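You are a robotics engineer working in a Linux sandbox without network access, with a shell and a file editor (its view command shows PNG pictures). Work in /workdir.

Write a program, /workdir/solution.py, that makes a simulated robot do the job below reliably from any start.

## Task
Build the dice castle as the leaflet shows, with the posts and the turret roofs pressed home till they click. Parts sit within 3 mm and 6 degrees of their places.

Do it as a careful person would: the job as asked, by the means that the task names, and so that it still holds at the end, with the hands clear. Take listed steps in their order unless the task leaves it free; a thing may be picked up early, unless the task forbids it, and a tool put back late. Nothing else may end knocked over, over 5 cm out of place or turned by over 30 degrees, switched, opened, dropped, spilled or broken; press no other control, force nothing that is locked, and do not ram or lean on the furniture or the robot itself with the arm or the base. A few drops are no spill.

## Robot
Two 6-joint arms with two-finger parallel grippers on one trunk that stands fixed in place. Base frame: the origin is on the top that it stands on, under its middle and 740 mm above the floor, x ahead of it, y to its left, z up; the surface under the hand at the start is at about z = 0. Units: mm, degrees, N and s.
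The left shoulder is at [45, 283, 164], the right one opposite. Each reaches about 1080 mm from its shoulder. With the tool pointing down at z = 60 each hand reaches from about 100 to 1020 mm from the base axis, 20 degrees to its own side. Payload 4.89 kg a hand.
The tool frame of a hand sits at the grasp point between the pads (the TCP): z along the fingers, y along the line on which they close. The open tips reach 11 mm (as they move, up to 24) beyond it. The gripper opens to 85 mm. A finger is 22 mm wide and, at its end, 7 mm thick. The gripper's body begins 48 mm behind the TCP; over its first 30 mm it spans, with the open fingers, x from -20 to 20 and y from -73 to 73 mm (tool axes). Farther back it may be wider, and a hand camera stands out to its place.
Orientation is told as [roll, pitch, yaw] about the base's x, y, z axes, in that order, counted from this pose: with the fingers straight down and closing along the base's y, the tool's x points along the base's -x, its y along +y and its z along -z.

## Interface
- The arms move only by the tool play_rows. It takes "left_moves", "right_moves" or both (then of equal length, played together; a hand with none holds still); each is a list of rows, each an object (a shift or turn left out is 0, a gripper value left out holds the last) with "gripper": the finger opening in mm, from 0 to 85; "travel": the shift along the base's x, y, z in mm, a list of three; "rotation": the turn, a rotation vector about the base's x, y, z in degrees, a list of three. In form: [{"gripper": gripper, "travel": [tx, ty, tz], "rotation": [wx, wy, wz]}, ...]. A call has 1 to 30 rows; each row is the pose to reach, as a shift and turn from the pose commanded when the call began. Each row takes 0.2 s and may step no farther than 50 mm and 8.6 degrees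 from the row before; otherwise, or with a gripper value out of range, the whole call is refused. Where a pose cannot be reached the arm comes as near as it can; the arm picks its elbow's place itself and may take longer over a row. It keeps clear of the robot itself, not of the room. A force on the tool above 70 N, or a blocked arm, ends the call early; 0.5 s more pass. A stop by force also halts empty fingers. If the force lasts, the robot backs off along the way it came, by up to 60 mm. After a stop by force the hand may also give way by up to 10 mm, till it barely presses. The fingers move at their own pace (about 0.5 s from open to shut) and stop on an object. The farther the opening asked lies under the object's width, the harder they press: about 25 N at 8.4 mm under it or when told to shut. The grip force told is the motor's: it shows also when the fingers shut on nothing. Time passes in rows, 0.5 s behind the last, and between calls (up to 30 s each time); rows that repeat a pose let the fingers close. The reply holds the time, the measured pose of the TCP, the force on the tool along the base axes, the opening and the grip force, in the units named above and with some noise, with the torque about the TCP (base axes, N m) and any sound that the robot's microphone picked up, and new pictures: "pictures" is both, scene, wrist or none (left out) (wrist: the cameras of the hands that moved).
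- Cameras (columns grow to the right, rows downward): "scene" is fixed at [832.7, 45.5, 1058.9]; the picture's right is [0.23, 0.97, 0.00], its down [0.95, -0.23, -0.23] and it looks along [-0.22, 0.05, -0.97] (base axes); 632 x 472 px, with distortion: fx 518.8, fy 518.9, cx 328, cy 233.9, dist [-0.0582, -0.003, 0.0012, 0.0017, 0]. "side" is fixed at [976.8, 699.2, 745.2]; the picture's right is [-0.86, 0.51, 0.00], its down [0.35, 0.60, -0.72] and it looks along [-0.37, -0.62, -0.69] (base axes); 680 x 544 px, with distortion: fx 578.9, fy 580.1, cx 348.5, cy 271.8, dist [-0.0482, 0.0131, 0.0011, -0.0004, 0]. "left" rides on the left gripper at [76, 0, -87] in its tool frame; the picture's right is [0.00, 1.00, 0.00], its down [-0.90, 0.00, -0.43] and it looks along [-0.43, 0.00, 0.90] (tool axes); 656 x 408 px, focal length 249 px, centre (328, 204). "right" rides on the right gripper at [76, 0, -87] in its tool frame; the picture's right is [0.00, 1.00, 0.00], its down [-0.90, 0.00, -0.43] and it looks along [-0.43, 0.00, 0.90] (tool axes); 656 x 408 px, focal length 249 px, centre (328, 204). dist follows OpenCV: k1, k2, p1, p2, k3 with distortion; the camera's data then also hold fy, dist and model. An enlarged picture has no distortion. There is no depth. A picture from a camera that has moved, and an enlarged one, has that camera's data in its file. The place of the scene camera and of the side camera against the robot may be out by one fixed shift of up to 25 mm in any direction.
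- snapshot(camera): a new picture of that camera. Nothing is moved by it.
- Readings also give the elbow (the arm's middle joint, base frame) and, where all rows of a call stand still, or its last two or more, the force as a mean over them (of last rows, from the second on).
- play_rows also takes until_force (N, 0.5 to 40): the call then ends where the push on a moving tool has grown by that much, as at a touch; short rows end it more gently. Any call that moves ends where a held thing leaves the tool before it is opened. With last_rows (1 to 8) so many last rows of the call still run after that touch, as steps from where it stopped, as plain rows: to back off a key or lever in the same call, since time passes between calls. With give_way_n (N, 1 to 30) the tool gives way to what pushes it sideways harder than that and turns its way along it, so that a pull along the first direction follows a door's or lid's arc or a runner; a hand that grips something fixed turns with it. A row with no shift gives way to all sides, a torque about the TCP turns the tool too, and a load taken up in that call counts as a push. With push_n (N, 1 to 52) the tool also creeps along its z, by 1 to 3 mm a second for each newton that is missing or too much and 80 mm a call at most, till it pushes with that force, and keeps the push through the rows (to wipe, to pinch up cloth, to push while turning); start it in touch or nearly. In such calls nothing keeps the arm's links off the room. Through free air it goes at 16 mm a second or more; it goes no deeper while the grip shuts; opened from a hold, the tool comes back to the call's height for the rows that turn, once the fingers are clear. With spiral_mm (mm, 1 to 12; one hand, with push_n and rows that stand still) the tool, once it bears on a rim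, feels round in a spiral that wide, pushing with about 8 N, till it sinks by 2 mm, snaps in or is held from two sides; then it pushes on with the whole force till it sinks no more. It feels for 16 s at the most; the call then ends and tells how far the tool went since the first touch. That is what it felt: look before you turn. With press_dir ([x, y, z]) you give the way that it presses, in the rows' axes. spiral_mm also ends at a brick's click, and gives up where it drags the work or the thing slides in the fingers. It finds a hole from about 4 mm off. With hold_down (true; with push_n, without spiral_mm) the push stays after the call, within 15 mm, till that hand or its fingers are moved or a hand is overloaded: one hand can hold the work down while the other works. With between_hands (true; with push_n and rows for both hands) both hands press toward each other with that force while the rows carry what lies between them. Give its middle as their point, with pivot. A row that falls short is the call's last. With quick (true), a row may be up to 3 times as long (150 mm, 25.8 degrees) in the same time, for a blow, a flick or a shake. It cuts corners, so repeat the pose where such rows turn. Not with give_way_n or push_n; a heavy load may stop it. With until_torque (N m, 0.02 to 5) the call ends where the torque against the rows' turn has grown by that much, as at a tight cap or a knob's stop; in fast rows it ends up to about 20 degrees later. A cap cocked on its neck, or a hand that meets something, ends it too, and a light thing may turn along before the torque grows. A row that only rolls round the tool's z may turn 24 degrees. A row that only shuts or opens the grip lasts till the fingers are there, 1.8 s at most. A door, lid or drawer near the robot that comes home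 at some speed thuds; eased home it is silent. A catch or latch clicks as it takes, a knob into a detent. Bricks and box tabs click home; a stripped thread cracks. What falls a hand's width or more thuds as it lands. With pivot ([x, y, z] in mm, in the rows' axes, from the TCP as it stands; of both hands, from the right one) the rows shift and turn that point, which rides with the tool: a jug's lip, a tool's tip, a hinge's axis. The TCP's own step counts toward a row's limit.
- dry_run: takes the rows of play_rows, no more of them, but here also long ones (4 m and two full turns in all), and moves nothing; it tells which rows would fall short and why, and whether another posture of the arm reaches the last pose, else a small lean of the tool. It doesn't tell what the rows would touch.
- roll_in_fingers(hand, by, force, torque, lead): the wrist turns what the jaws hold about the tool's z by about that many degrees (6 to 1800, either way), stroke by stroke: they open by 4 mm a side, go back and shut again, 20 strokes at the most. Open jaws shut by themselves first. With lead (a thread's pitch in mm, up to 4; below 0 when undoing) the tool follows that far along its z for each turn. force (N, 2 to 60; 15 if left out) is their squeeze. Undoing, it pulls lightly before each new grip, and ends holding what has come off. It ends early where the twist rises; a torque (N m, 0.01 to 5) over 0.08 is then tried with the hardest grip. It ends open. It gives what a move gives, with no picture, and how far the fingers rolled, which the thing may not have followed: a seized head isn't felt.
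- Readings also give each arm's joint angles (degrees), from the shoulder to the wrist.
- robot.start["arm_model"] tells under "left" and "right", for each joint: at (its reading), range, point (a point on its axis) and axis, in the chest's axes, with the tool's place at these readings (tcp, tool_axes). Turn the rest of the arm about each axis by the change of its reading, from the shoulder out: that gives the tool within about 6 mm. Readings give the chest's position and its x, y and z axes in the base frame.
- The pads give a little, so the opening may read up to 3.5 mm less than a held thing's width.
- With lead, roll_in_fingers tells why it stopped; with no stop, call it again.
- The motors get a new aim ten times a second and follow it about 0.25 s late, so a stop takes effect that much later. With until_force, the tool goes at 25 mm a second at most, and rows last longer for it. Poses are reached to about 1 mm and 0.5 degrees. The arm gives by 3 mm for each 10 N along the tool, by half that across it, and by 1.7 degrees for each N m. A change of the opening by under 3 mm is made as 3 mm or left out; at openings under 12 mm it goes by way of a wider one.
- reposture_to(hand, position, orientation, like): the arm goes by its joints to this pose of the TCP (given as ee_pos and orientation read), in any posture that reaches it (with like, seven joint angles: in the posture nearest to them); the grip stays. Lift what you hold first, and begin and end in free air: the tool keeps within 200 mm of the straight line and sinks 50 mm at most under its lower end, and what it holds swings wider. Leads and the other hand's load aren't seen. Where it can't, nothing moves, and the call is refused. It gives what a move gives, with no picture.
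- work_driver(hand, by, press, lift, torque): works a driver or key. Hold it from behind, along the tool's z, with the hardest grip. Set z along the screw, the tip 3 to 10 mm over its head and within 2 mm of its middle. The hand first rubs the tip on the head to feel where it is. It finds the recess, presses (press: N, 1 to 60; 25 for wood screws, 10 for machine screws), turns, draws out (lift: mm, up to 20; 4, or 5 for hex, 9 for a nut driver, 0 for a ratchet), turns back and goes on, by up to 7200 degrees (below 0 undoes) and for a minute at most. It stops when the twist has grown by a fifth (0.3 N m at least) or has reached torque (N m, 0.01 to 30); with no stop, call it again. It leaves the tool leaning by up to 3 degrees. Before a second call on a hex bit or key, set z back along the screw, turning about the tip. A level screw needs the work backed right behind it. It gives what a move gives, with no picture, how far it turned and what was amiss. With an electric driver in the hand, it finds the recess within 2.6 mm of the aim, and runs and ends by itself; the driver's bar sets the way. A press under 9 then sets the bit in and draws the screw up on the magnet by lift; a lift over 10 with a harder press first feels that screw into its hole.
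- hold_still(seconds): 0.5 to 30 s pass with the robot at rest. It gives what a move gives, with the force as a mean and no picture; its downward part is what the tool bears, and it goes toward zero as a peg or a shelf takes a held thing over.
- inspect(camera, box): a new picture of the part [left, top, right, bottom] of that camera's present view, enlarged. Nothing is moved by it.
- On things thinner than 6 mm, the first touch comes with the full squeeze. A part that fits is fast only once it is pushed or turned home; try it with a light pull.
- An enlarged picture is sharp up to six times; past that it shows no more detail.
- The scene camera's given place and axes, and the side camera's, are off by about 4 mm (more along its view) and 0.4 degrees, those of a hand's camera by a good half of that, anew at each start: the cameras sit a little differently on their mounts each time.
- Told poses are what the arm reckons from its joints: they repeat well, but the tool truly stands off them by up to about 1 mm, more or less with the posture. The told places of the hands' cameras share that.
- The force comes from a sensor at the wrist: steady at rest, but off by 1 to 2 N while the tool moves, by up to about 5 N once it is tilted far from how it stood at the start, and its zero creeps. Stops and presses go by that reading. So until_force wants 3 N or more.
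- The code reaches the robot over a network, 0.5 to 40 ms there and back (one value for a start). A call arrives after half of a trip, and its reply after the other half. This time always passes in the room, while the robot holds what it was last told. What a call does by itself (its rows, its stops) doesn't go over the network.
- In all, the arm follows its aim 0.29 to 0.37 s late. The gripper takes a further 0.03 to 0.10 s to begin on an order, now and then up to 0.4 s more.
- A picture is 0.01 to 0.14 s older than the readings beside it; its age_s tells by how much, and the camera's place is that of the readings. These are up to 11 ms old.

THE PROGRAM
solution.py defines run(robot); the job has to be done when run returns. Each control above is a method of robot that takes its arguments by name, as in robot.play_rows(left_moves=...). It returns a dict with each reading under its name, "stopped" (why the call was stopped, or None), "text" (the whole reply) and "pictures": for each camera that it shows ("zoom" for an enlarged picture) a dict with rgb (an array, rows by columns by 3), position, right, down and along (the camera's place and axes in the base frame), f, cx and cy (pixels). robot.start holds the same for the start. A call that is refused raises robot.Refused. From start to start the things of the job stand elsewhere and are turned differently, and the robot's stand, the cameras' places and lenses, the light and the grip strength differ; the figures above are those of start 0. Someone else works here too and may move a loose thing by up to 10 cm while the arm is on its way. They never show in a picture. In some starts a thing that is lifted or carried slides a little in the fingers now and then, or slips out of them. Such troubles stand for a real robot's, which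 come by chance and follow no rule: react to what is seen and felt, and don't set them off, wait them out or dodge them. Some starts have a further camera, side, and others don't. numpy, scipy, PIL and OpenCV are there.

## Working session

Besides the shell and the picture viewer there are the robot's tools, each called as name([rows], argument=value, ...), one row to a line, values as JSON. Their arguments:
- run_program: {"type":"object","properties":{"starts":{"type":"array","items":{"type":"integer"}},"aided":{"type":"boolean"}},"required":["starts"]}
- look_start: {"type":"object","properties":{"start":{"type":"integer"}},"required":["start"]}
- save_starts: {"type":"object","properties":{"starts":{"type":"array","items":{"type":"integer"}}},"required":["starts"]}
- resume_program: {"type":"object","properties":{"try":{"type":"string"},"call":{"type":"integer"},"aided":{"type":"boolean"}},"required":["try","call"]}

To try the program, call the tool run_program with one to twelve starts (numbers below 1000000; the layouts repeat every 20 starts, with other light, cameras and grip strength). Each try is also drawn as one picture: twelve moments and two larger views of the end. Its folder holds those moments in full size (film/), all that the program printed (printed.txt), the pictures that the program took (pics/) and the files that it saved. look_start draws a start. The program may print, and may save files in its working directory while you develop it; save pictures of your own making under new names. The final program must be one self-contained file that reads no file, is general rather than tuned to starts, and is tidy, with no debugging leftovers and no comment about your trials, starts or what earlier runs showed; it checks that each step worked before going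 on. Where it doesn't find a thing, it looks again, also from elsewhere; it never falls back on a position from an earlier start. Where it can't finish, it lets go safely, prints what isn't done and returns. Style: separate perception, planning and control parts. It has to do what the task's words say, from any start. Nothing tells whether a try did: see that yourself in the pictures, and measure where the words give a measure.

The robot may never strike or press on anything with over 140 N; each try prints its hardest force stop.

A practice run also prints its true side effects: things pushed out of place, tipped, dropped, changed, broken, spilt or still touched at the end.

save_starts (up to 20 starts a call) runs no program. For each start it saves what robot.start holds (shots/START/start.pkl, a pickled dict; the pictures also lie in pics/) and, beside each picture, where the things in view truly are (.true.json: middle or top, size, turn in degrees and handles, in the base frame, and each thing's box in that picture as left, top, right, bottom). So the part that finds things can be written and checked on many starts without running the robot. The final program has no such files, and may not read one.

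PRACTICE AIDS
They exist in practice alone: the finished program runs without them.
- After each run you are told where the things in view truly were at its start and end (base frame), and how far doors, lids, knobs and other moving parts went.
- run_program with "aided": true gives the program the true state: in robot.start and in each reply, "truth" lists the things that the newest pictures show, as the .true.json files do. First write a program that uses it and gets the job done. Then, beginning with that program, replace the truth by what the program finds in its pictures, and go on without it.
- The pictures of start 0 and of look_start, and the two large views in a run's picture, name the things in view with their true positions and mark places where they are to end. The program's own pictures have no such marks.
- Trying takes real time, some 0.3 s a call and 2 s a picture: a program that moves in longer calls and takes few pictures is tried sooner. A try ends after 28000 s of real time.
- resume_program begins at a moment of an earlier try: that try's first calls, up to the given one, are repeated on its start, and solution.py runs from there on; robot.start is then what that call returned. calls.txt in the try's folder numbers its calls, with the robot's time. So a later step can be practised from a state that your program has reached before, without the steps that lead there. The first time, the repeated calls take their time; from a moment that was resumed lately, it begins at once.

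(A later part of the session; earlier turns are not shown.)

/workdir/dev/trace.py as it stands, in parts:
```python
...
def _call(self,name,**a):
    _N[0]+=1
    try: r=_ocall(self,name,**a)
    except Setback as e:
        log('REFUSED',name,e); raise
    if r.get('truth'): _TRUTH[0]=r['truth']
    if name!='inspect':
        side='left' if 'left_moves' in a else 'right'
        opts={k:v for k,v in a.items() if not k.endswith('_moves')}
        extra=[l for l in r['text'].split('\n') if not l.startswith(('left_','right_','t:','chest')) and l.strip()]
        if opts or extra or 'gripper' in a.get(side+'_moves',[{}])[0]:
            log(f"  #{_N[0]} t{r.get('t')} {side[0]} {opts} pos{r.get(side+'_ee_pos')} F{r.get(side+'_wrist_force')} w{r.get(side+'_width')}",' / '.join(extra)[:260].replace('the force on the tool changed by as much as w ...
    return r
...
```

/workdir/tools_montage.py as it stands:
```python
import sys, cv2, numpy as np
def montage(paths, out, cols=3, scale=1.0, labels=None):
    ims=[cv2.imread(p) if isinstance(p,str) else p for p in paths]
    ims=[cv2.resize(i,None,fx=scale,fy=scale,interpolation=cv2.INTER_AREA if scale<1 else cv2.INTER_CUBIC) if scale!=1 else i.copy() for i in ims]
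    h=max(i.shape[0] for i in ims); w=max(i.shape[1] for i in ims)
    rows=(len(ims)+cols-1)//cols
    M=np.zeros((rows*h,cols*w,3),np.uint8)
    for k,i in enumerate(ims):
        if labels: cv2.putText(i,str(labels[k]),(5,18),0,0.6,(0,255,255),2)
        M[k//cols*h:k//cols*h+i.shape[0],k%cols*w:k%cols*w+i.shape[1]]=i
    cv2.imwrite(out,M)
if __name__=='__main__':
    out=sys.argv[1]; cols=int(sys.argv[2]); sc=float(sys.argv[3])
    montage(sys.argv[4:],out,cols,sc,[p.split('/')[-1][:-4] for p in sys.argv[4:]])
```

```bash
cd /workdir; grep -v own runs/010_start5/log.txt | cut -c1-250 | sed -n 1,75p; echo ......;  tail -32 runs/010_start5/log.txt | cut -c1-250
```

```text
[    1]   #1 t2.3 l {} pos[484.5, 280.8, 310.0] F[0.6, -0.5, -0.9] w85.1 left joints allow a turn about the tool's z of: [170.0, -170.0]
[    4]   #3 t6.8 l {} pos[567.0, 388.1, 308.0] F[-1.1, -1.2, -0.6] w85.1 left joints allow a turn about the tool's z of: [40.0, -310.0]
[    5]   #5 t9.2 l {} pos[678.1, 327.9, 310.6] F[0.1, -0.5, 0.8] w85.1 left joints allow a turn about the tool's z of: [10.0, -340.0]
[    7]   #7 t11.7 l {} pos[590.4, 160.3, 316.6] F[1.9, -0.9, 1.1] w85.1 left joints allow a turn about the tool's z of: [0.0, -340.0]
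[    8]   #9 t13.9 r {} pos[490.6, -185.2, 324.6] F[-0.4, 1.0, 0.6] w85.1 right joints allow a turn about the tool's z of: [130.0, -210.0]
[   11]   #11 t19.6 r {} pos[570.6, -263.5, 307.5] F[-0.5, 1.0, 0.1] w85.1 right joints allow a turn about the tool's z of: [290.0, -50.0]
[   12]   #13 t22.7 r {} pos[692.0, -154.6, 311.5] F[-0.6, -0.8, -0.3] w85.1 right joints allow a turn about the tool's z of: [340.0, 0.0]
[   14]   #15 t26.6 l {} pos[667.6, 216.2, 290.8] F[1.1, -0.5, 0.8] w85.1 left joints allow a turn about the tool's z of: [90.0, -260.0]
[   15]   #16 t30.3 l {} pos[744.0, 294.4, 276.3] F[0.0, -0.9, -0.3] w85.1 left joints allow a turn about the tool's z of: [170.0, -170.0]
[   16]   #17 t34.8 r {} pos[654.7, -106.0, 314.7] F[-0.3, -0.6, -0.3] w85.1 right joints allow a turn about the tool's z of: [210.0, -130.0]
[   18]   #18 t39.3 r {} pos[617.0, -58.5, 324.5] F[-0.8, -1.1, 0.1] w85.1 right joints allow a turn about the tool's z of: [80.0, -260.0]
[   23]   #20 t45.6 r {} pos[740.3, -194.2, 356.3] F[-0.3, 0.3, 0.1] w85.1 right joints allow a turn about the tool's z of: [160.0, -180.0]
[   24]   #21 t51.1 l {} pos[641.4, 69.8, 221.9] F[0.3, 0.2, 0.5] w85.1 left joints allow a turn about the tool's z of: [40.0, -310.0]
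[   26]   #23 t53.6 l {} pos[670.6, 12.8, 206.2] F[0.4, -0.4, 0.9] w85.1 left joints allow a turn about the tool's z of: [0.0, -340.0]
[   28]   #25 t57.5 l {} pos[733.5, 188.7, 282.5] F[0.1, -0.2, 0.1] w85.1 left joints allow a turn about the tool's z of: [80.0, -260.0]
[   29]   #26 t61.2 l {} pos[740.1, 366.1, 355.9] F[0.6, -0.6, 0.0] w85.1 left joints allow a turn about the tool's z of: [160.0, -180.0]
[   30]   #27 t63.9 r {} pos[623.5, 96.6, 216.4] F[-0.5, -0.1, 0.6] w85.1 right joints allow a turn about the tool's z of: [130.0, -210.0]
[   31]   #29 t67.0 r {} pos[588.4, 6.7, 205.0] F[0.0, 0.1, 0.5] w85.1 right joints allow a turn about the tool's z of: [200.0, -140.0]
[   63] STATE 0 call 30 t 67.0
[   63] STEP 0 ramp
[   70]   #31 t102.5 r {} pos[635.3, -230.0, 124.5] F[-0.9, -1.0, 0.0] w85.1 right joints allow a turn about the tool's z of: [340.0, 0.0]
[   73]   #33 t107.2 r {} pos[621.1, -228.0, 190.4] F[-0.3, -0.5, 0.0] w85.1 right joints allow a turn about the tool's z of: [250.0, -100.0]
[   74]   #34 t111.7 r {} pos[594.7, -230.5, 124.1] F[-0.5, 0.5, 0.8] w85.1 right joints allow a turn about the tool's z of: [150.0, -190.0]
[   77]   #36 t117.4 r {} pos[614.9, -295.4, 127.6] F[-0.4, 0.1, -0.1] w85.1 right joints allow a turn about the tool's z of: [270.0, -70.0]
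[   81]   #38 t124.3 r {} pos[624.1, -264.9, 94.6] F[-0.3, -0.9, -0.1] w64.0 right joints allow a turn about the tool's z of: [170.0, -170.0]
[   82]    fit1 grasp ramp v1 sup0.82 d[-0.4  0.   0.5 -0.   0.5  0. ] sd[0.1 0.  0.2 0.2 0.1 0.1]
[   82]   #40 t125.8 r {} pos[620.9, -264.8, 83.6] F[-0.6, -1.1, -0.5] w64.0 right joints allow a turn about the tool's z of: [170.0, -170.0]
[   83]   #41 t128.2 r {'until_force': 6} pos[609.8, -264.1, 42.1] F[-0.2, -0.7, -0.1] w64.0 right joints allow a turn about the tool's z of: [170.0, -170.0]
[   83]   #42 t129.5 r {} pos[610.0, -264.2, 42.1] F[-0.2, -0.7, -0.2] w64.0 right joints allow a turn about the tool's z of: [170.0, -170.0]
[   85]   #43 t131.5 r {} pos[610.4, -264.9, 42.2] F[-0.4, -0.9, -0.1] w49.9 right joints allow a turn about the tool's z of: [170.0, -170.0]
[   86]   #44 t132.8 r {} pos[610.4, -264.9, 66.5] F[-0.5, -1.1, -1.0] w49.9 right joints allow a turn about the tool's z of: [170.0, -170.0]
[   88]   #45 t137.6 r {} pos[578.0, 35.0, 79.7] F[-0.7, -0.9, -1.1] w49.9 right joints allow a turn about the tool's z of: [140.0, -200.0]
[   91]   #46 t142.3 l {} pos[532.1, 147.1, 157.2] F[-0.7, -0.8, -4.2] w85.1 left joints allow a turn about the tool's z of: [180.0, -170.0]
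[   93]    fit2 castle_views base v2 sup0.78 d[-0.1 -0.1 -0.   0.2  0.2 -0.1] sd[0.  0.1 0.1 0.1 0.1 0.1]
[   93]    fit3 line_up ramp v2 sup0.63 d[-0.3 -0.  -0.3 -0.3 -0.5  0.1] sd[0.  0.1 0.1 0.2 0.1 0.1]
[   95]   #49 t144.0 r {} pos[577.8, 35.0, 67.1] F[-0.8, -1.0, -0.3] w49.9 right joints allow a turn about the tool's z of: [140.0, -200.0]
[   96]   #50 t144.9 r {} pos[579.0, 35.1, 66.9] F[-0.9, -1.2, -0.5] w49.9 right joints allow a turn about the tool's z of: [140.0, -200.0]
[   96]   #51 t145.8 r {} pos[578.8, 35.2, 67.3] F[-0.7, -1.3, -0.9] w49.9 right joints allow a turn about the tool's z of: [140.0, -200.0]
[   96]   #52 t146.7 r {} pos[577.9, 34.9, 67.4] F[-0.8, -1.2, -0.6] w49.9 right joints allow a turn about the tool's z of: [140.0, -200.0]
[   97]   #53 t147.6 r {} pos[578.9, 35.4, 66.9] F[-0.8, -1.2, -0.6] w49.9 right joints allow a turn about the tool's z of: [140.0, -200.0]
[   97]   #54 t149.2 r {} pos[578.7, 35.4, 58.1] F[-0.6, -1.4, -0.9] w49.9 right joints allow a turn about the tool's z of: [140.0, -200.0]
[   98]    fit4 castle_views base v2 sup0.80 d[-0.1  0.1  0.1  0.1  0.   0.1] sd[0.  0.  0.1 0.1 0.1 0.1]
[   99]    fit5 line_up ramp v2 sup0.69 d[ 0.1 -0.  -0.1  0.3  0.  -0.1] sd[0.  0.1 0.1 0.2 0.1 0.1]
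[   99]   #57 t150.8 r {} pos[577.5, 35.2, 57.9] F[-0.7, -0.9, -0.7] w49.9 right joints allow a turn about the tool's z of: [140.0, -200.0]
[  100]   #58 t151.7 r {} pos[578.6, 35.3, 58.8] F[-0.5, -0.9, -0.7] w49.9 right joints allow a turn about the tool's z of: [140.0, -200.0]
[  100]   #59 t152.6 r {} pos[579.0, 34.5, 57.8] F[-0.9, -0.7, -0.6] w49.9 right joints allow a turn about the tool's z of: [140.0, -200.0]
[  101]   #60 t153.5 r {} pos[578.6, 35.5, 58.6] F[-0.7, -1.2, -0.9] w49.9 right joints allow a turn about the tool's z of: [140.0, -200.0]
[  101]   #61 t154.4 r {} pos[577.6, 35.2, 58.7] F[-0.8, -1.1, -0.9] w49.9 right joints allow a turn about the tool's z of: [140.0, -200.0]
[  102]   #62 t155.9 r {'until_force': 8} pos[578.5, 35.7, 45.5] F[-0.8, -1.2, 1.0] w49.9 right joints allow a turn about the tool's z of: [140.0, -200.0] / stopped in row 3 (right hand): TOUCH; the commanded pose now lies on the row's line, as far a
[  103]   #63 t157.2 r {} pos[578.4, 35.7, 45.4] F[-1.0, -1.1, -0.1] w64.9 right joints allow a turn about the tool's z of: [140.0, -200.0]
[  104]   #64 t158.7 r {} pos[593.1, 34.4, 98.5] F[-0.5, -0.8, -0.6] w64.9 right joints allow a turn about the tool's z of: [140.0, -200.0]
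[  105]    fit6 castle_views base v2 sup0.87 d[ 0.  -0.1  0.   0.   0.  -0. ] sd[0.  0.  0.1 0.1 0.1 0. ]
[  105]    fit7 insert ramp v2 sup0.75 d[ 0.1  0.5 -0.4 -0.  -1.6  0. ] sd[0.  0.  0.1 0.1 0.1 0.1]
[  105]    truth-model [ 0.3  0.9 -1. ] tilt 0 turn None
[  105] STATE 1 call 66 t 158.7
[  105] STEP 1 post
[  107]   #67 t163.0 r {} pos[740.7, -193.4, 275.7] F[-0.3, -0.1, 0.1] w64.9 right joints allow a turn about the tool's z of: [160.0, -180.0]
[  108]   #68 t166.5 l {} pos[500.1, -94.5, 183.3] F[0.7, -0.7, 0.5] w29.7 left joints allow a turn about the tool's z of: [210.0, -130.0]
[  109]    fit8 grasp post v1 sup0.85 d[-0.3 -0.9  0.   0.2 -0.4 -0.2] sd[0.2 0.1 0.5 0.  0.1 0.4]
[  109]   #70 t167.9 l {} pos[499.0, -95.4, 170.9] F[0.2, -0.3, 0.7] w29.7 left joints allow a turn about the tool's z of: [210.0, -130.0]
[  110]   #71 t170.4 l {'until_force': 6} pos[499.4, -95.5, 128.4] F[0.6, -0.3, -0.3] w29.7 left joints allow a turn about the tool's z of: [210.0, -130.0]
[  110]   #72 t171.7 l {} pos[499.4, -95.5, 128.3] F[0.4, -0.3, -0.3] w29.7 left joints allow a turn about the tool's z of: [210.0, -130.0]
[  111]   #73 t173.0 l {} pos[499.3, -95.3, 128.2] F[0.7, -0.3, 0.3] w16.1 left joints allow a turn about the tool's z of: [210.0, -130.0]
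[  112]   #74 t174.3 l {} pos[499.6, -95.6, 153.7] F[0.3, -0.6, -0.4] w16.1 left joints allow a turn about the tool's z of: [210.0, -130.0]
[  115]   #75 t178.3 l {} pos[546.9, -1.5, 167.1] F[0.4, -0.7, 0.9] w16.1 left joints allow a turn about the tool's z of: [200.0, -140.0]
[  118]   #76 t182.5 r {} pos[608.2, -131.7, 123.6] F[-2.1, -0.3, 0.1] w64.9 right joints allow a turn about the tool's z of: [200.0, -150.0]
[  119]    fit9 castle_views base v2 sup0.84 d[-0.3 -0.4  0.4 -0.1 -0.1  0.3] sd[0.1 0.1 0.1 0.1 0.1 0.1]
[  119]    fit10 line_up post v2 sup0.87 d[0.6 0.3 0.3 0.3 0.2 0.7] sd[0.1 0.1 0.2 0.1 0.1 0.6]
[  120]   #79 t184.5 l {} pos[545.6, -0.8, 154.2] F[0.5, -0.9, 0.3] w16.1 left joints allow a turn about the tool's z of: [200.0, -140.0]
[  121]   #80 t185.4 l {} pos[546.6, -0.5, 154.1] F[0.3, -0.3, -0.5] w16.1 left joints allow a turn about the tool's z of: [200.0, -140.0]
[  121]   #81 t186.3 l {} pos[545.6, -0.8, 154.1] F[0.3, -0.5, -0.1] w16.1 left joints allow a turn about the tool's z of: [200.0, -140.0]
[  121]   #82 t187.2 l {} pos[545.5, -0.9, 154.0] F[0.6, -0.4, 0.2] w16.1 left joints allow a turn about the tool's z of: [200.0, -140.0]
[  122]   #83 t188.1 l {} pos[546.2, -0.7, 154.5] F[0.0, -0.5, -0.4] w16.1 left joints allow a turn about the tool's z of: [200.0, -140.0]
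[  123]   #84 t189.4 l {} pos[546.2, -0.6, 145.6] F[0.3, 0.0, -0.3] w16.1 left joints allow a turn about the tool's z of: [200.0, -140.0]
[  124]    fit11 castle_views base v2 sup0.85 d[-0.3 -0.2  0.5 -0.1 -0.2  0.1] sd[0.1 0.1 0.1 0.1 0.1 0.1]
......
[  514]   #439 t762.4 r {} pos[543.7, -0.9, 182.7] F[-0.5, 0.6, 0.4] w24.0 right joints allow a turn about the tool's z of: [140.0, -200.0]
[  515]   #440 t763.3 r {} pos[544.8, -0.6, 182.4] F[-0.6, 0.5, 0.5] w24.0 right joints allow a turn about the tool's z of: [140.0, -200.0]
[  515]   #441 t764.2 r {} pos[543.9, -0.9, 182.4] F[-0.7, 0.6, 0.6] w24.0 right joints allow a turn about the tool's z of: [140.0, -200.0]
[  516]   #442 t765.1 r {} pos[544.1, -0.9, 182.3] F[-0.2, 0.6, 0.7] w24.0 right joints allow a turn about the tool's z of: [140.0, -200.0]
[  517]    fit96 castle_views base v1 sup0.71 d[-0.8 -0.4 -1.  -0.1  0.  -0.5] sd[0.2 0.1 0.2 0.1 0.1 0.1]
[  518]     own sup0.74 d[-0.  -0.  -0.1 -0.   0.  -0. ]
[  518]    fit97 line_up roof v1 sup0.60 d[ 1.2 -0.1 -1.  -0.3  3.   0.1] sd[0.7 0.1 0.4 0.4 1.2 1.2]
[  519]   #444 t767.1 r {} pos[543.4, -0.4, 184.1] F[-0.5, 0.7, 0.5] w24.0 right joints allow a turn about the tool's z of: [140.0, -200.0]
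[  520]   #445 t768.0 r {} pos[542.2, -0.8, 183.1] F[-0.5, 0.8, 0.4] w24.0 right joints allow a turn about the tool's z of: [140.0, -200.0]
[  520]   #446 t768.9 r {} pos[543.5, -0.8, 183.1] F[-0.5, 0.8, 0.9] w24.0 right joints allow a turn about the tool's z of: [140.0, -200.0]
[  520]   #447 t769.8 r {} pos[542.1, -1.1, 184.2] F[-0.5, 0.3, 0.7] w24.0 right joints allow a turn about the tool's z of: [140.0, -200.0]
[  521]   #448 t770.7 r {} pos[542.1, -0.9, 183.0] F[-0.7, 0.6, 0.5] w24.0 right joints allow a turn about the tool's z of: [140.0, -200.0]
[  522]    fit98 castle_views base v1 sup0.73 d[-0.9  0.1 -0.9 -0.   0.  -0.5] sd[0.2 0.1 0.2 0.1 0.1 0.1]
[  522]     own sup0.73 d[ 0.   0.  -0.1 -0.   0.   0. ]
[  522]    fit99 line_up roof v1 sup0.56 d[ 0.6 -0.3 -0.5 -0.2  1.2  0. ] sd[0.6 0.1 0.4 0.4 0.9 1.2]
[  523]   #450 t772.6 r {} pos[542.6, 0.2, 184.0] F[-0.5, 0.5, 0.7] w24.0 right joints allow a turn about the tool's z of: [140.0, -200.0]
[  523]   #451 t773.5 r {} pos[541.6, 0.0, 183.0] F[-0.4, 0.8, 0.8] w24.0 right joints allow a turn about the tool's z of: [140.0, -200.0]
[  524]   #452 t774.4 r {} pos[541.5, -1.0, 183.9] F[-0.3, 0.7, 0.4] w24.0 right joints allow a turn about the tool's z of: [140.0, -200.0]
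[  524]   #453 t775.3 r {} pos[542.3, 0.0, 183.9] F[-0.4, 1.0, 0.7] w24.0 right joints allow a turn about the tool's z of: [140.0, -200.0]
[  525]   #454 t776.2 r {} pos[542.0, -0.3, 183.7] F[-0.6, 0.7, 0.4] w24.0 right joints allow a turn about the tool's z of: [140.0, -200.0]
[  526]   #455 t777.4 r {'until_force': 8} pos[541.9, -0.9, 182.0] F[-0.6, 0.8, 0.4] w24.0 right joints allow a turn about the tool's z of: [140.0, -200.0] / stopped in row 2 (right hand): TOUCH; the commanded pose now lies on the row's line, as far 
[  526] Traceback (most recent call last):
  File "solution.py", line 2076, in run
    B.mount(step)
    ~~~~~~~^^^^^^
  File "solution.py", line 1978, in mount
    return self.insert(arm, step)
           ~~~~~~~~~~~^^^^^^^^^^^
  File "solution.py", line 1963, in insert
    raise Setback(f"the {step.kind.name} doesn't go in")
<run_path>.Setback: the roof doesn't go in
```

```bash
cd /workdir; tail -32 runs/010_start7/log.txt | cut -c1-250
```

```text
[  102]    truth-model [ 0.4 -0.4 -1. ] tilt 0 turn None
[  102] STATE 1 call 69 t 153.4
[  102] STEP 1 post
[  104]   #70 t157.6 r {} pos[746.2, -146.8, 275.4] F[-0.3, 0.6, 0.1] w64.7 right joints allow a turn about the tool's z of: [160.0, -180.0]
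[  105]   #71 t161.2 l {} pos[498.9, -110.0, 183.4] F[-0.1, -0.3, -0.6] w30.4 left joints allow a turn about the tool's z of: [210.0, -130.0]
[  106]    fit8 grasp post v1 sup0.83 d[ 0.6  1.1  0.4  0.  -0.1 -0.2] sd[0.2 0.1 0.5 0.  0.1 0.4]
[  106]   #73 t162.5 l {} pos[500.6, -108.3, 171.5] F[0.4, -0.1, 0.5] w30.4 left joints allow a turn about the tool's z of: [210.0, -130.0]
[  107]   #74 t164.8 l {'until_force': 6} pos[499.7, -108.6, 129.6] F[0.2, 0.3, -0.3] w30.4 left joints allow a turn about the tool's z of: [210.0, -130.0]
[  107]   #75 t166.0 l {} pos[499.9, -108.4, 128.3] F[0.4, 0.3, 0.1] w30.4 left joints allow a turn about the tool's z of: [210.0, -130.0]
[  108]   #76 t167.2 l {} pos[499.9, -108.4, 128.4] F[0.7, 0.0, 0.5] w15.9 left joints allow a turn about the tool's z of: [210.0, -130.0]
[  109]   #77 t168.4 l {} pos[500.1, -109.0, 153.7] F[0.2, -0.2, -0.8] w15.9 left joints allow a turn about the tool's z of: [210.0, -130.0]
[  110]   #78 t170.0 l {} pos[501.3, -110.2, 273.8] F[0.0, -0.4, -0.5] w0.0 left joints allow a turn about the tool's z of: [210.0, -130.0] / stopped in row 6 (left hand): the held thing left the tool; the commanded pose is now the measured one
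[  110] Traceback (most recent call last):
  File "solution.py", line 2076, in run
    B.mount(step)
    ~~~~~~~^^^^^^
  File "solution.py", line 1978, in mount
    return self.insert(arm, step)
           ~~~~~~~~~~~^^^^^^^^^^^
  File "solution.py", line 1953, in insert
    crew.travel(arm, self.tool_for(arm, step, step.travel + LIFT), onward=[self.tool_for(arm, step, 0)])
    ~~~~~~~~~~~^^^^^^^^^^^^^^^^^^^^^^^^^^^^^^^^^^^^^^^^^^^^^^^^^^^^^^^^^^^^^^^^^^^^^^^^^^^^^^^^^^^^^^^^^
  File "solution.py", line 1641, in travel
    arm.follow(corners, opening)
    ~~~~~~~~~~^^^^^^^^^^^^^^^^^^
  File "solution.py", line 1530, in follow
    self.play(rows or [self.pose], opening)
    ~~~~~~~~~^^^^^^^^^^^^^^^^^^^^^^^^^^^^^^
  File "solution.py", line 1504, in play
    raise Setback(f"the {name} left the fingers")
<run_path>.Setback: the post left the fingers
```

View /workdir/runs/010_start5/film.png

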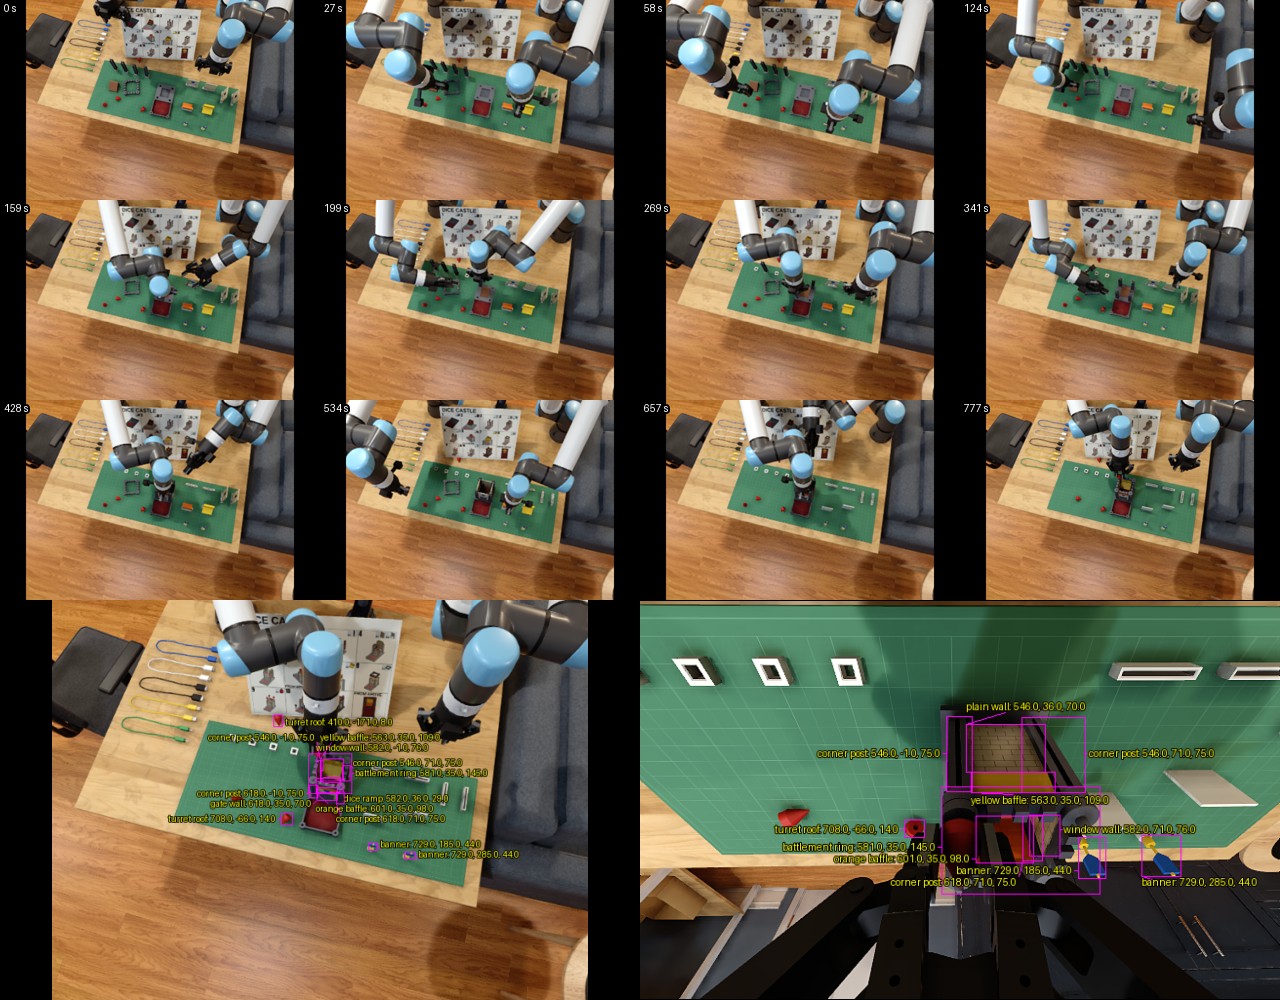

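```bash
cd /workdir; sed -i "s/if not l.startswith(('left_','right_','t:','chest'))/if not l.startswith(('left_','right_','t:','chest','left joints','right joints'))/; s/if opts or extra or 'gripper' in a.get(side+'_moves',\[{}\])\[0\]:/if opts or extra:/; s/' \/ '.join(extra)\[:260\].replace('the force on the tool changed by as much as was asked','TOUCH')/' \/ '.join(extra).replace('the force on the tool changed by as much as was asked','TOUCH').split('; the commanded pose')[0][:260],r.get('sound',r.get('sounds',''))/" dev/trace.py
sed -E 's/ (left|right) joints allow[^]]*\]//; s/; the commanded pose.*//' runs/010_start5/log.txt | grep -v own | grep -v castle_views | grep -vE '\{\} pos.*w[0-9.]+$' | cut -c1-200 | sed -n '6,110p'
```

```text
[   99]    fit5 line_up ramp v2 sup0.69 d[ 0.1 -0.  -0.1  0.3  0.  -0.1] sd[0.  0.1 0.1 0.2 0.1 0.1]
[  102]   #62 t155.9 r {'until_force': 8} pos[578.5, 35.7, 45.5] F[-0.8, -1.2, 1.0] w49.9 / stopped in row 3 (right hand): TOUCH
[  105]    fit7 insert ramp v2 sup0.75 d[ 0.1  0.5 -0.4 -0.  -1.6  0. ] sd[0.  0.  0.1 0.1 0.1 0.1]
[  105]    truth-model [ 0.3  0.9 -1. ] tilt 0 turn None
[  105] STATE 1 call 66 t 158.7
[  105] STEP 1 post
[  109]    fit8 grasp post v1 sup0.85 d[-0.3 -0.9  0.   0.2 -0.4 -0.2] sd[0.2 0.1 0.5 0.  0.1 0.4]
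[  110]   #71 t170.4 l {'until_force': 6} pos[499.4, -95.5, 128.4] F[0.6, -0.3, -0.3] w29.7
[  119]    fit10 line_up post v2 sup0.87 d[0.6 0.3 0.3 0.3 0.2 0.7] sd[0.1 0.1 0.2 0.1 0.1 0.6]
[  124]    fit12 line_up post v2 sup0.87 d[ 0.1 -0.2 -0.  -0.   0.2  0.9] sd[0.1 0.1 0.2 0.1 0.1 0.6]
[  126]   #89 t193.6 l {'until_force': 8} pos[545.8, -0.5, 133.3] F[0.2, -0.5, 0.7] w16.1 / stopped in row 3 (left hand): TOUCH
[  129]   #90 t195.8 l {'push_n': 32, 'press_dir': [0, 0, -1]} pos[546.6, -1.4, 126.6] F[-2.7, 1.3, 27.7] w16.1 / heard: snap
[  131]   #91 t197.4 l {'push_n': 2, 'press_dir': [0, 0, -1]} pos[545.9, -0.6, 126.8] F[1.7, -1.7, 1.0] w16.1
[  134]    fit14 insert post v2 sup0.85 d[ 0.4 -0.1  0.1  0.2  0.4 -1. ] sd[0.1 0.1 0.1 0.1 0.1 0.4]
[  134]    truth-model [-0.7 -0.2  0. ] tilt 0 turn None
[  134] STATE 2 call 95 t 200.2
[  134] STEP 2 post
[  137]    fit15 grasp post v1 sup0.85 d[-0.5 -1.   0.1  0.2 -0.   0.8] sd[0.2 0.1 0.5 0.  0.1 0.4]
[  139]   #100 t211.8 l {'until_force': 6} pos[499.8, -160.5, 128.6] F[0.4, 0.1, 0.5] w31.2
[  148]    fit17 line_up post v2 sup0.86 d[ 0.6 -0.7 -0.4 -0.3  0.2  0.1] sd[0.1 0.1 0.2 0.1 0.1 0.4]
[  153]    fit19 line_up post v2 sup0.87 d[-0.2  0.2  0.   0.1  0.  -0.1] sd[0.1 0.1 0.2 0.1 0.1 0.4]
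[  158]   #122 t240.1 l {'until_force': 8} pos[546.1, 70.9, 133.7] F[0.0, -0.7, 0.8] w16.1 / stopped in row 3 (left hand): TOUCH
[  160]   #123 t242.4 l {'push_n': 32, 'press_dir': [0, 0, -1]} pos[546.9, 71.0, 128.7] F[-2.2, 0.5, 27.0] w16.1 / heard: snap
[  162]   #124 t243.9 l {'push_n': 2, 'press_dir': [0, 0, -1]} pos[546.6, 71.1, 128.7] F[3.0, -0.1, 2.4] w16.1
[  164]    fit21 insert post v2 sup0.88 d[-0.1 -0.1  0.1  0.   0.   0. ] sd[0.  0.1 0.1 0.1 0.1 0.3]
[  164]    truth-model [ 0.2 -0.2  0. ] tilt 0 turn None
[  164] STATE 3 call 128 t 246.9
[  164] STEP 3 post
[  168]    fit22 grasp post v1 sup0.91 d[ 0.4 -0.  -0.1 -0.  -0.4 -1.4] sd[0.3 0.1 0.5 0.  0.3 0.4]
[  170]   #133 t259.1 r {'until_force': 6} pos[499.7, -289.3, 128.5] F[-0.4, -0.2, 0.6] w29.9
[  178]    fit24 line_up post v2 sup0.86 d[ 0.1 -0.1  0.6  0.2  0.3 -0.8] sd[0.1 0.1 0.2 0.1 0.1 0.6]
[  183]    fit26 line_up post v2 sup0.83 d[-0.3 -0.1  0.3 -0.1  0.  -0.4] sd[0.1 0.1 0.2 0.1 0.1 0.6]
[  187]   #154 t285.9 r {'until_force': 8} pos[618.2, -0.7, 132.7] F[-0.2, -0.1, 1.8] w16.1 / stopped in row 3 (right hand): TOUCH
[  189]   #155 t288.2 r {'push_n': 32, 'press_dir': [0, 0, -1]} pos[619.0, -0.5, 127.8] F[-4.0, -2.7, 27.5] w16.1 / heard: snap
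[  191]   #156 t289.7 r {'push_n': 2, 'press_dir': [0, 0, -1]} pos[618.7, -0.7, 127.8] F[2.1, -0.2, 2.8] w16.1
[  193]    fit28 insert post v2 sup0.85 d[-0.1  0.   0.3 -0.  -0.1  1.3] sd[0.1 0.1 0.1 0.1 0.1 0.4]
[  193]    truth-model [-0.7 -0.1  0. ] tilt 0 turn None
[  193] STATE 4 call 160 t 292.5
[  193] STEP 4 post
[  197]    fit29 grasp post v1 sup0.86 d[-0.4 -0.8  0.3  0.3  0.3  1.5] sd[0.2 0.1 0.5 0.  0.1 0.4]
[  198]   #165 t305.4 l {'until_force': 6} pos[498.9, -225.4, 128.4] F[0.1, -0.2, 0.3] w31.2
[  207]    fit31 line_up post v2 sup0.81 d[ 0.7 -0.1 -0.3 -0.1  0.1  0.1] sd[0.1 0.1 0.2 0.1 0.1 0.4]
[  211]    fit33 line_up post v2 sup0.83 d[ 0.3 -0.1  0.1  0.  -0.1 -0.2] sd[0.1 0.1 0.2 0.1 0.1 0.4]
[  214]   #181 t328.2 l {'until_force': 8} pos[617.8, 71.5, 133.9] F[0.9, -0.9, 1.5] w16.1 / stopped in row 3 (left hand): TOUCH
[  216]   #182 t330.5 l {'push_n': 32, 'press_dir': [0, 0, -1]} pos[618.9, 70.6, 125.5] F[-0.8, 1.0, 19.3] w16.1 / heard: snap
[  218]   #183 t332.0 l {'push_n': 2, 'press_dir': [0, 0, -1]} pos[618.6, 70.8, 125.5] F[4.2, -2.2, 2.7] w16.1
[  221]    fit35 insert post v2 sup0.86 d[-0.  -0.2 -0.1  0.1 -0.   0.3] sd[0.  0.1 0.1 0.1 0.1 0.3]
[  221]    truth-model [ 0.2 -0.1  0. ] tilt 0 turn None
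[  221] STATE 5 call 187 t 335.2
[  221] STEP 5 plain wall
[  223]    fit36 grasp plain wall v1 sup0.88 d[-3.9 -2.4 -0.2  0.2  0.9 -0.1] sd[0.1 1.4 0.8 0.7 0.2 0.1]
[  225]   #191 t344.7 l {'until_force': 6} pos[500.3, 272.5, 109.5] F[0.7, -0.6, 0.1] w27.9
[  236]    fit38 line_up plain wall v2 sup0.67 d[0.  1.6 0.6 0.1 0.6 0.2] sd[0.1 0.2 0.2 0.2 0.1 0.1]
[  241]    fit40 line_up plain wall v2 sup0.77 d[-0.3  0.1  0.4 -0.   0.   0.1] sd[0.1 0.2 0.2 0.2 0.1 0.1]
[  250]   #213 t381.3 l {'until_force': 8} pos[546.2, 33.8, 123.7] F[0.2, -0.3, 1.8] w3.3 / stopped in row 25 (left hand): TOUCH
[  254]    fit42 insert plain wall v2 sup0.88 d[ 0.2 -0.1 -0.2 -0.4  0.3 -0.6] sd[0.1 0.7 0.1 0.4 0.1 0.2]
[  254]    truth-model [0.3 0.8 0. ] tilt 0 turn None
[  254] STATE 6 call 217 t 384.1
[  254] STEP 6 gate wall
[  257]    fit43 grasp gate wall v1 sup0.86 d[-0.  -0.3  0.3 -0.1  0.3  0.1] sd[0.2 0.7 0.7 0.6 0.2 0.1]
[  258]   #222 t397.2 r {'until_force': 6} pos[503.7, 174.9, 110.2] F[0.1, -0.2, 0.0] w27.9
[  266]    fit45 line_up gate wall v2 sup0.68 d[ 0.4  0.3  0.2 -0.1  0.  -0.2] sd[0.1 0.2 0.1 0.2 0.1 0.2]
[  272]    fit47 line_up gate wall v2 sup0.69 d[-0.1 -0.   0.4  0.2  0.4  0.4] sd[0.1 0.2 0.2 0.2 0.1 0.2]
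[  279]   #244 t427.9 r {'until_force': 8} pos[618.3, 34.9, 124.1] F[-0.2, -0.6, 1.0] w3.3 / stopped in row 25 (right hand): TOUCH
[  282]    fit49 insert gate wall v2 sup0.73 d[-0.   0.   0.5  0.  -0.1 -0.1] sd[0.1 0.1 0.1 0.3 0.1 0.1]
[  283]    truth-model [ 0.3 -0.1  0. ] tilt 0 turn None
[  283] STATE 7 call 248 t 430.7
[  283] STEP 7 window wall
[  285]    fit50 grasp window wall v1 sup0.55 d[-1.1 -0.9  0.2  0.2 -0.2 -0.3] sd[0.7 0.3 0.7 0.3 0.5 0.1]
[  286]   #252 t439.7 l {'until_force': 6} pos[529.4, 416.3, 121.2] F[0.1, -0.4, 0.5] w27.9
[  298]    fit52 line_up window wall v2 sup0.75 d[ 1.5  0.2 -1.1  0.1  0.1  0.6] sd[0.1 0.1 0.1 0.1 0.1 0.1]
[  303]    fit54 line_up window wall v2 sup0.71 d[ 0.   0.4 -0.1 -0.1 -0.1 -0.6] sd[0.1 0.1 0.1 0.1 0.1 0.1]
[  310]   #272 t472.8 l {'until_force': 8} pos[581.4, -1.5, 136.2] F[0.4, -0.1, 1.0] w3.3 / stopped in row 25 (left hand): TOUCH
[  314]    fit56 insert window wall v2 sup0.81 d[ 0.4 -0.6  0.3 -0.1 -0.1  0.1] sd[0.1 0.1 0.1 0.1 0.2 0.1]
[  314]    truth-model [ 0.3 -0.1  0.5] tilt 0 turn None
[  314] STATE 8 call 276 t 475.6
[  314] STEP 8 window wall
[  317]    fit57 grasp window wall v1 sup0.58 d[-0.9 -1.   0.   0.1 -0.   0.2] sd[0.7 0.2 0.7 0.2 0.5 0.1]
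[  318]   #281 t487.1 l {'until_force': 6} pos[528.9, 356.0, 121.2] F[1.3, -0.8, -0.1] w27.9
[  327]    fit59 line_up window wall v2 sup0.75 d[ 0.9  0.4 -0.2 -0.1  0.4  0.8] sd[0.1 0.1 0.1 0.1 0.1 0.1]
[  333]    fit61 line_up window wall v2 sup0.75 d[ 0.1 -0.1  0.   0.1  0.2 -0. ] sd[0.1 0.1 0.1 0.1 0.1 0.1]
[  339]   #299 t514.5 l {'until_force': 8} pos[581.2, 70.7, 135.2] F[0.6, -0.2, 0.9] w3.3 / stopped in row 25 (left hand): TOUCH
[  343]    fit63 insert window wall v2 sup0.68 d[-0.7  1.8 -0.3  1.6  0.2 -0.1] sd[0.1 0.2 0.1 0.2 0.2 0.1]
[  343]    truth-model [-0.8 -0.1  0.5] tilt 0 turn None
[  343] STATE 9 call 303 t 517.3
[  343] STEP 9 orange baffle
[  346]    fit64 grasp orange baffle v1 sup0.92 d[-0.4  0.9  1.4  0.2 -0.8 -0.2] sd[0.  0.1 0.3 0.1 0.1 0.1]
[  347]   #308 t529.7 l {'until_force': 6} pos[649.0, 176.1, 87.8] F[0.8, -0.6, 0.8] w27.9
[  359]    fit66 line_up orange baffle v2 sup0.87 d[-0.6 -0.9 -1.1  0.2  1.   0.3] sd[0.1 0.1 0.1 0.1 0.1 0.1]
[  363]    fit68 line_up orange baffle v2 sup0.91 d[ 0.3 -0.2 -0.  -0.  -0.1 -0. ] sd[0.1 0.1 0.1 0.1 0.1 0.1]
[  368]   #322 t554.9 l {'until_force': 8} pos[619.1, 35.6, 141.1] F[0.4, -0.9, 1.4] w9.9 / heard: pop / stopped in row 16 (left hand): TOUCH
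[  369]   #323 t556.2 l {} pos[619.0, 35.7, 141.1] F[0.4, -0.8, 0.2] w25.3 / heard: snap
[  371]    fit70 insert orange baffle v2 sup0.76 d[-0.1 -0.3 -0.4  0.  -0.8 -0.1] sd[0.  0.1 0.1 0.2 0.1 0.2]
[  371]    truth-model [-0.2 -1.1 -0.4] tilt 1 turn None
[  371] STATE 10 call 326 t 557.7
[  371] STEP 10 yellow baffle
[  373]    fit71 grasp yellow baffle v1 sup0.89 d[-0.7  0.5  0.5 -0.   2.6 -0.2] sd[0.  0.1 0.3 0.2 0.1 0.1]
[  374]   #330 t565.8 l {'until_force': 6} pos[616.8, 286.1, 88.9] F[0.5, -0.7, 0.8] w28.4
[  387]    fit73 line_up yellow baffle v2 sup0.86 d[ 1.  -0.9 -0.3 -0.  -0.3  0.2] sd[0.1 0.1 0.1 0.1 0.1 0.1]
[  390]    fit75 line_up yellow baffle v2 sup0.89 d[-0.1 -0.2 -0.1 -0.   0.1  0. ] sd[0.1 0.1 0.1 0.2 0.1 0.1]
[  395]   #348 t595.6 l {'until_force': 8} pos[546.3, 35.8, 139.7] F[0.7, -0.3, 1.8] w9.9 / stopped in row 11 (left hand): TOUCH
[  398]    fit77 insert yellow baffle v2 sup0.91 d[ 0.1 -0.1 -1.2 -0.   3.7 -0.4] sd[0.  0.1 0.1 0.1 0.1 0.1]
[  398]    truth-model [-0.2 -0.2 -1.3] tilt 4 turn None
[  398] STATE 11 call 352 t 598.4
[  398] STEP 11 ring
```

```bash
cd /workdir; sed -E 's/ (left|right) joints allow[^]]*\]//; s/; the commanded pose.*//' runs/010_start5/log.txt | grep -v own  | grep -vE '\{\} pos.*w[0-9.]+$' | cut -c1-200 | sed -n '/STEP 11/,/Traceback/p'; sed -E 's/ (left|right) joints allow[^]]*\]//; s/; the commanded pose.*//' runs/010_start5/log.txt | sed -n '/fit68 /,/fit70 /p' | cut -c1-150; cd runs/010_start5; python3 ../../tools_montage.py /workdir/m1.png 1 1 fit068.jpg fit070.jpg fit077.jpg
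```

```text
[  398] STEP 11 ring
[  408]    fit78 grasp ring v1 sup0.51 d[ 0.1 -0.3 -0.3  0.1 -0.  -0.1] sd[0.1 0.1 0.3 0.3 0.3 0.1]
[  410]   #363 t626.4 r {'until_force': 6} pos[625.7, -154.0, 32.4] F[-0.1, -0.6, -0.1] w27.9
[  420]    fit79 castle_views base v2 sup0.54 d[-0.5 -0.8 -0.   0.   0.  -0.2] sd[0.1 0.1 0.2 0.1 0.1 0.1]
[  421]    fit80 line_up ring v2 sup0.43 d[-1.5 -0.8  0.6  0.   0.  -0. ] sd[0.1 0.1 0.1 0.1 0.2 0.1]
[  426]    fit81 castle_views base v2 sup0.57 d[-0.5 -1.  -0.3  0.   0.1 -0.3] sd[0.1 0.1 0.2 0.1 0.1 0.1]
[  426]    fit82 line_up ring v2 sup0.40 d[ 0.1 -0.  -0.4  0.1 -0.1  0.1] sd[0.1 0.1 0.2 0.2 0.2 0.1]
[  431]   #388 t658.4 r {'until_force': 8} pos[620.1, 36.3, 158.8] F[-0.3, -0.8, 1.0] w8.8 / stopped in row 3 (right hand): TOUCH
[  434]    fit83 castle_views base v2 sup0.61 d[-0.4 -1.  -0.8  0.   0.1 -0.3] sd[0.1 0.1 0.2 0.1 0.1 0.1]
[  435]    fit84 insert ring v2 sup0.42 d[-0.   0.5  0.1 -0.2 -0.3  0.1] sd[0.1 0.1 0.1 0.1 0.2 0.1]
[  435]    truth-model [-0.7  0.9  0.5] tilt 0 turn None
[  435] STATE 12 call 392 t 661.2
[  435] STEP 12 roof
[  481]    fit85 grasp roof v1 sup0.75 d[-0.5 -0.   1.   0.5  1.4  2.9] sd[0.1 0.  0.3 0.2 0.2 2.2]
[  482]   #403 t718.9 r {'until_force': 6} pos[729.4, -284.6, 33.4] F[-0.7, -0.3, 0.4] w39.2
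[  491]    fit86 castle_views base v1 sup0.64 d[-1.2  0.1 -0.5 -0.1 -0.  -0.3] sd[0.3 0.1 0.4 0.1 0.1 0.1]
[  491]    fit87 line_up roof v1 sup0.53 d[ 0.6 -0.4  1.8 -1.1 -0.8 -0. ] sd[0.5 0.2 0.6 0.4 0.6 1.2]
[  495]    fit88 castle_views base v1 sup0.64 d[-0.7 -0.3 -0.3 -0.  -0.  -0.5] sd[0.2 0.1 0.3 0.1 0.1 0.1]
[  496]    fit89 line_up roof v1 sup0.64 d[-0.4  0.5  0.1 -1.2  1.1  0. ] sd[0.5 0.1 0.5 0.4 0.7 1.2]
[  499]   #423 t746.5 r {'until_force': 8} pos[546.5, -0.7, 183.5] F[-0.8, -0.5, -0.4] w24.4 / heard: pop / stopped in row 2 (right hand): TOUCH
[  500]   #424 t747.8 r {} pos[546.5, -0.9, 184.9] F[-0.6, 0.1, 0.1] w24.4 / heard: snap
[  501]    fit90 castle_views base v1 sup0.64 d[-0.8 -0.  -0.8 -0.   0.  -0.3] sd[0.2 0.1 0.3 0.1 0.1 0.1]
[  501]    fit91 line_up roof v1 sup0.51 d[-0.2 -0.2  1.6  0.5  4.   0.1] sd[0.6 0.1 0.7 0.4 0.8 1.2]
[  506]    fit92 castle_views base v1 sup0.67 d[-0.9 -0.1 -0.6 -0.   0.  -0.5] sd[0.3 0.1 0.3 0.1 0.1 0.1]
[  506]    fit93 line_up roof v1 sup0.50 d[ 0.3 -0.1 -0.4  0.   0.3 -0. ] sd[0.6 0.1 0.6 0.4 0.7 1.2]
[  511]   #435 t758.2 r {'until_force': 8} pos[545.9, -0.7, 182.7] F[-0.6, 0.2, 0.3] w24.4 / heard: pop, pop, pop / stopped in row 2 (right hand): TOUCH
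[  511]   #436 t759.6 r {} pos[546.1, -0.7, 183.8] F[-0.3, 0.3, 0.2] w24.4 / heard: snap, snap, snap
[  512]    fit94 castle_views base v1 sup0.67 d[-0.7 -0.4 -1.1 -0.1  0.  -0.6] sd[0.3 0.1 0.3 0.1 0.1 0.1]
[  512]    fit95 line_up roof v1 sup0.53 d[0.7 0.  1.1 0.9 7.3 0.2] sd[0.6 0.1 0.6 0.4 0.9 1.2]
[  517]    fit96 castle_views base v1 sup0.71 d[-0.8 -0.4 -1.  -0.1  0.  -0.5] sd[0.2 0.1 0.2 0.1 0.1 0.1]
[  518]    fit97 line_up roof v1 sup0.60 d[ 1.2 -0.1 -1.  -0.3  3.   0.1] sd[0.7 0.1 0.4 0.4 1.2 1.2]
[  522]    fit98 castle_views base v1 sup0.73 d[-0.9  0.1 -0.9 -0.   0.  -0.5] sd[0.2 0.1 0.2 0.1 0.1 0.1]
[  522]    fit99 line_up roof v1 sup0.56 d[ 0.6 -0.3 -0.5 -0.2  1.2  0. ] sd[0.6 0.1 0.4 0.4 0.9 1.2]
[  526]   #455 t777.4 r {'until_force': 8} pos[541.9, -0.9, 182.0] F[-0.6, 0.8, 0.4] w24.0 / stopped in row 2 (right hand): TOUCH
[  526] Traceback (most recent call last):
[  363]    fit68 line_up orange baffle v2 sup0.91 d[ 0.3 -0.2 -0.  -0.  -0.1 -0. ] sd[0.1 0.1 0.1 0.1 0.1 0.1]
[  364]   #321 t550.9 l {} pos[618.3, 36.0, 218.2] F[0.6, -0.2, 0.4] w10.3
[  368]   #322 t554.9 l {'until_force': 8} pos[619.1, 35.6, 141.1] F[0.4, -0.9, 1.4] w9.9 / heard: pop / stopped in row 16 (left hand): TOUCH
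[  369]   #323 t556.2 l {} pos[619.0, 35.7, 141.1] F[0.4, -0.8, 0.2] w25.3 / heard: snap
[  369]   #324 t557.7 l {} pos[617.8, 36.3, 195.4] F[0.9, -0.5, 0.5] w25.3
[  370]    fit69 castle_views base v2 sup0.60 d[-0.4  0.4 -0.   0.   0.  -0.4] sd[0.1 0.1 0.1 0.1 0.1 0.1]
[  371]     own sup0.64 d[-0.3 -0.8 -0.3 -0.4  0.1 -0. ]
[  371]     own sup0.77 d[ 0.7 -0.1 -0.2  0.1 -0.1 -0. ]
[  371]    fit70 insert orange baffle v2 sup0.76 d[-0.1 -0.3 -0.4  0.  -0.8 -0.1] sd[0.  0.1 0.1 0.2 0.1 0.2]
```

View /workdir/m1.png

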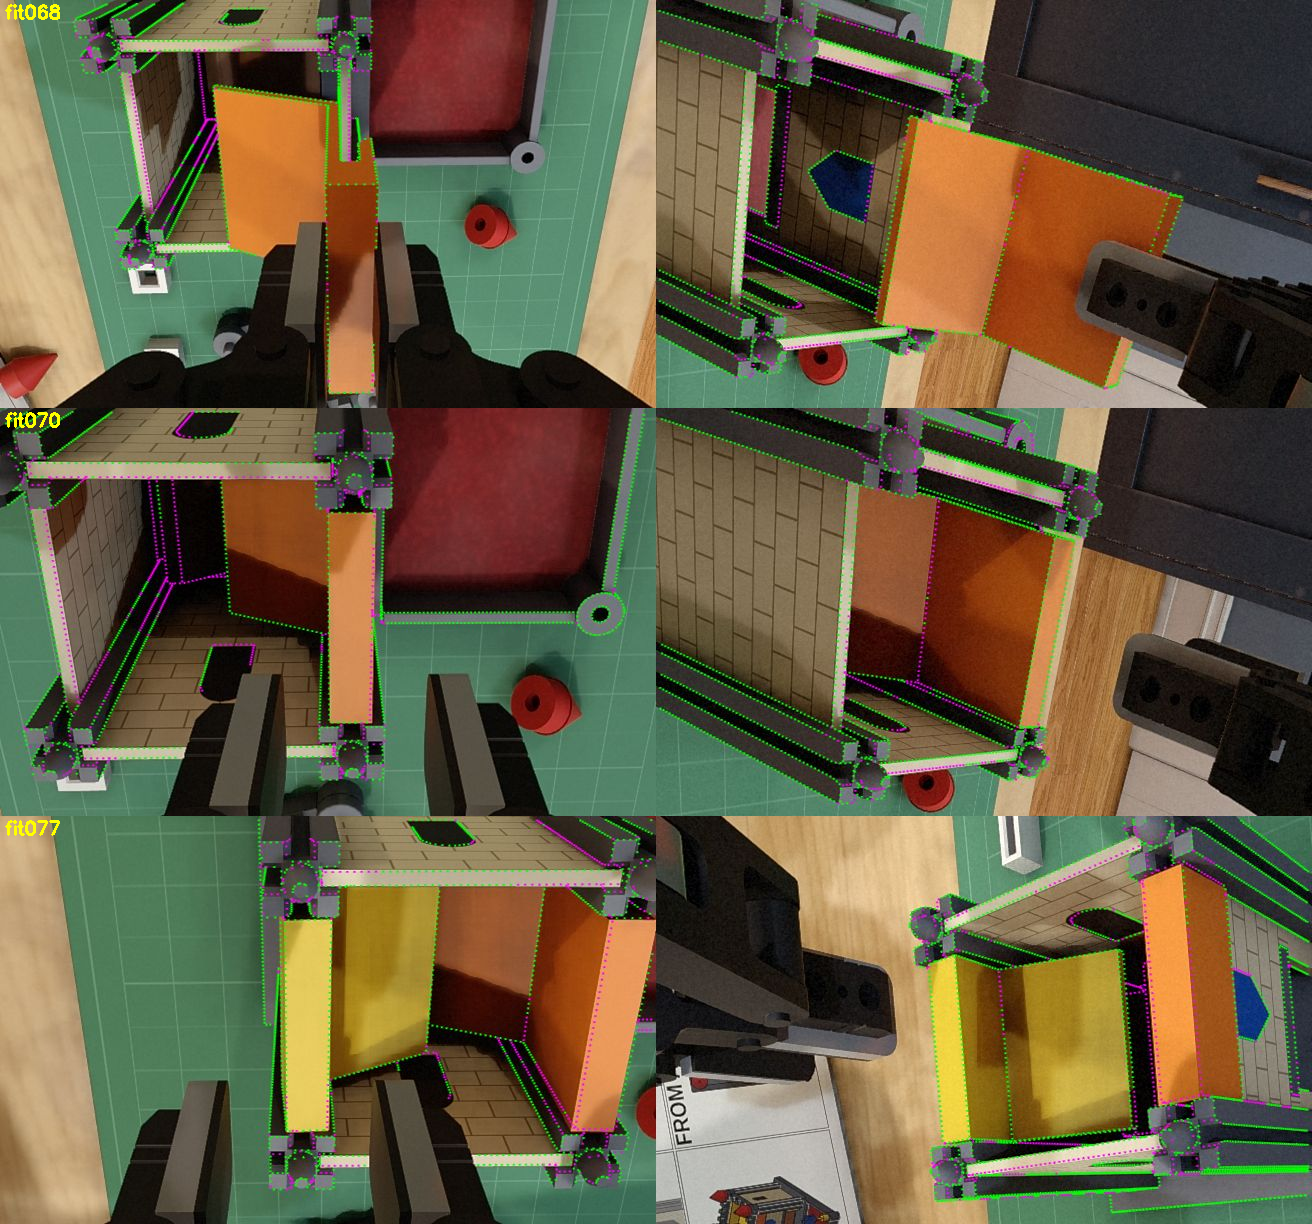

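```bash
cd /workdir/runs/010_start5; python3 ../../tools_montage.py /workdir/m1.png 2 1 fit085.jpg fit089.jpg fit091.jpg fit099.jpg;  python3 ../../tools_montage.py /workdir/m2.png 1 1 fit082.jpg fit084.jpg
```

```text
(no output)
```

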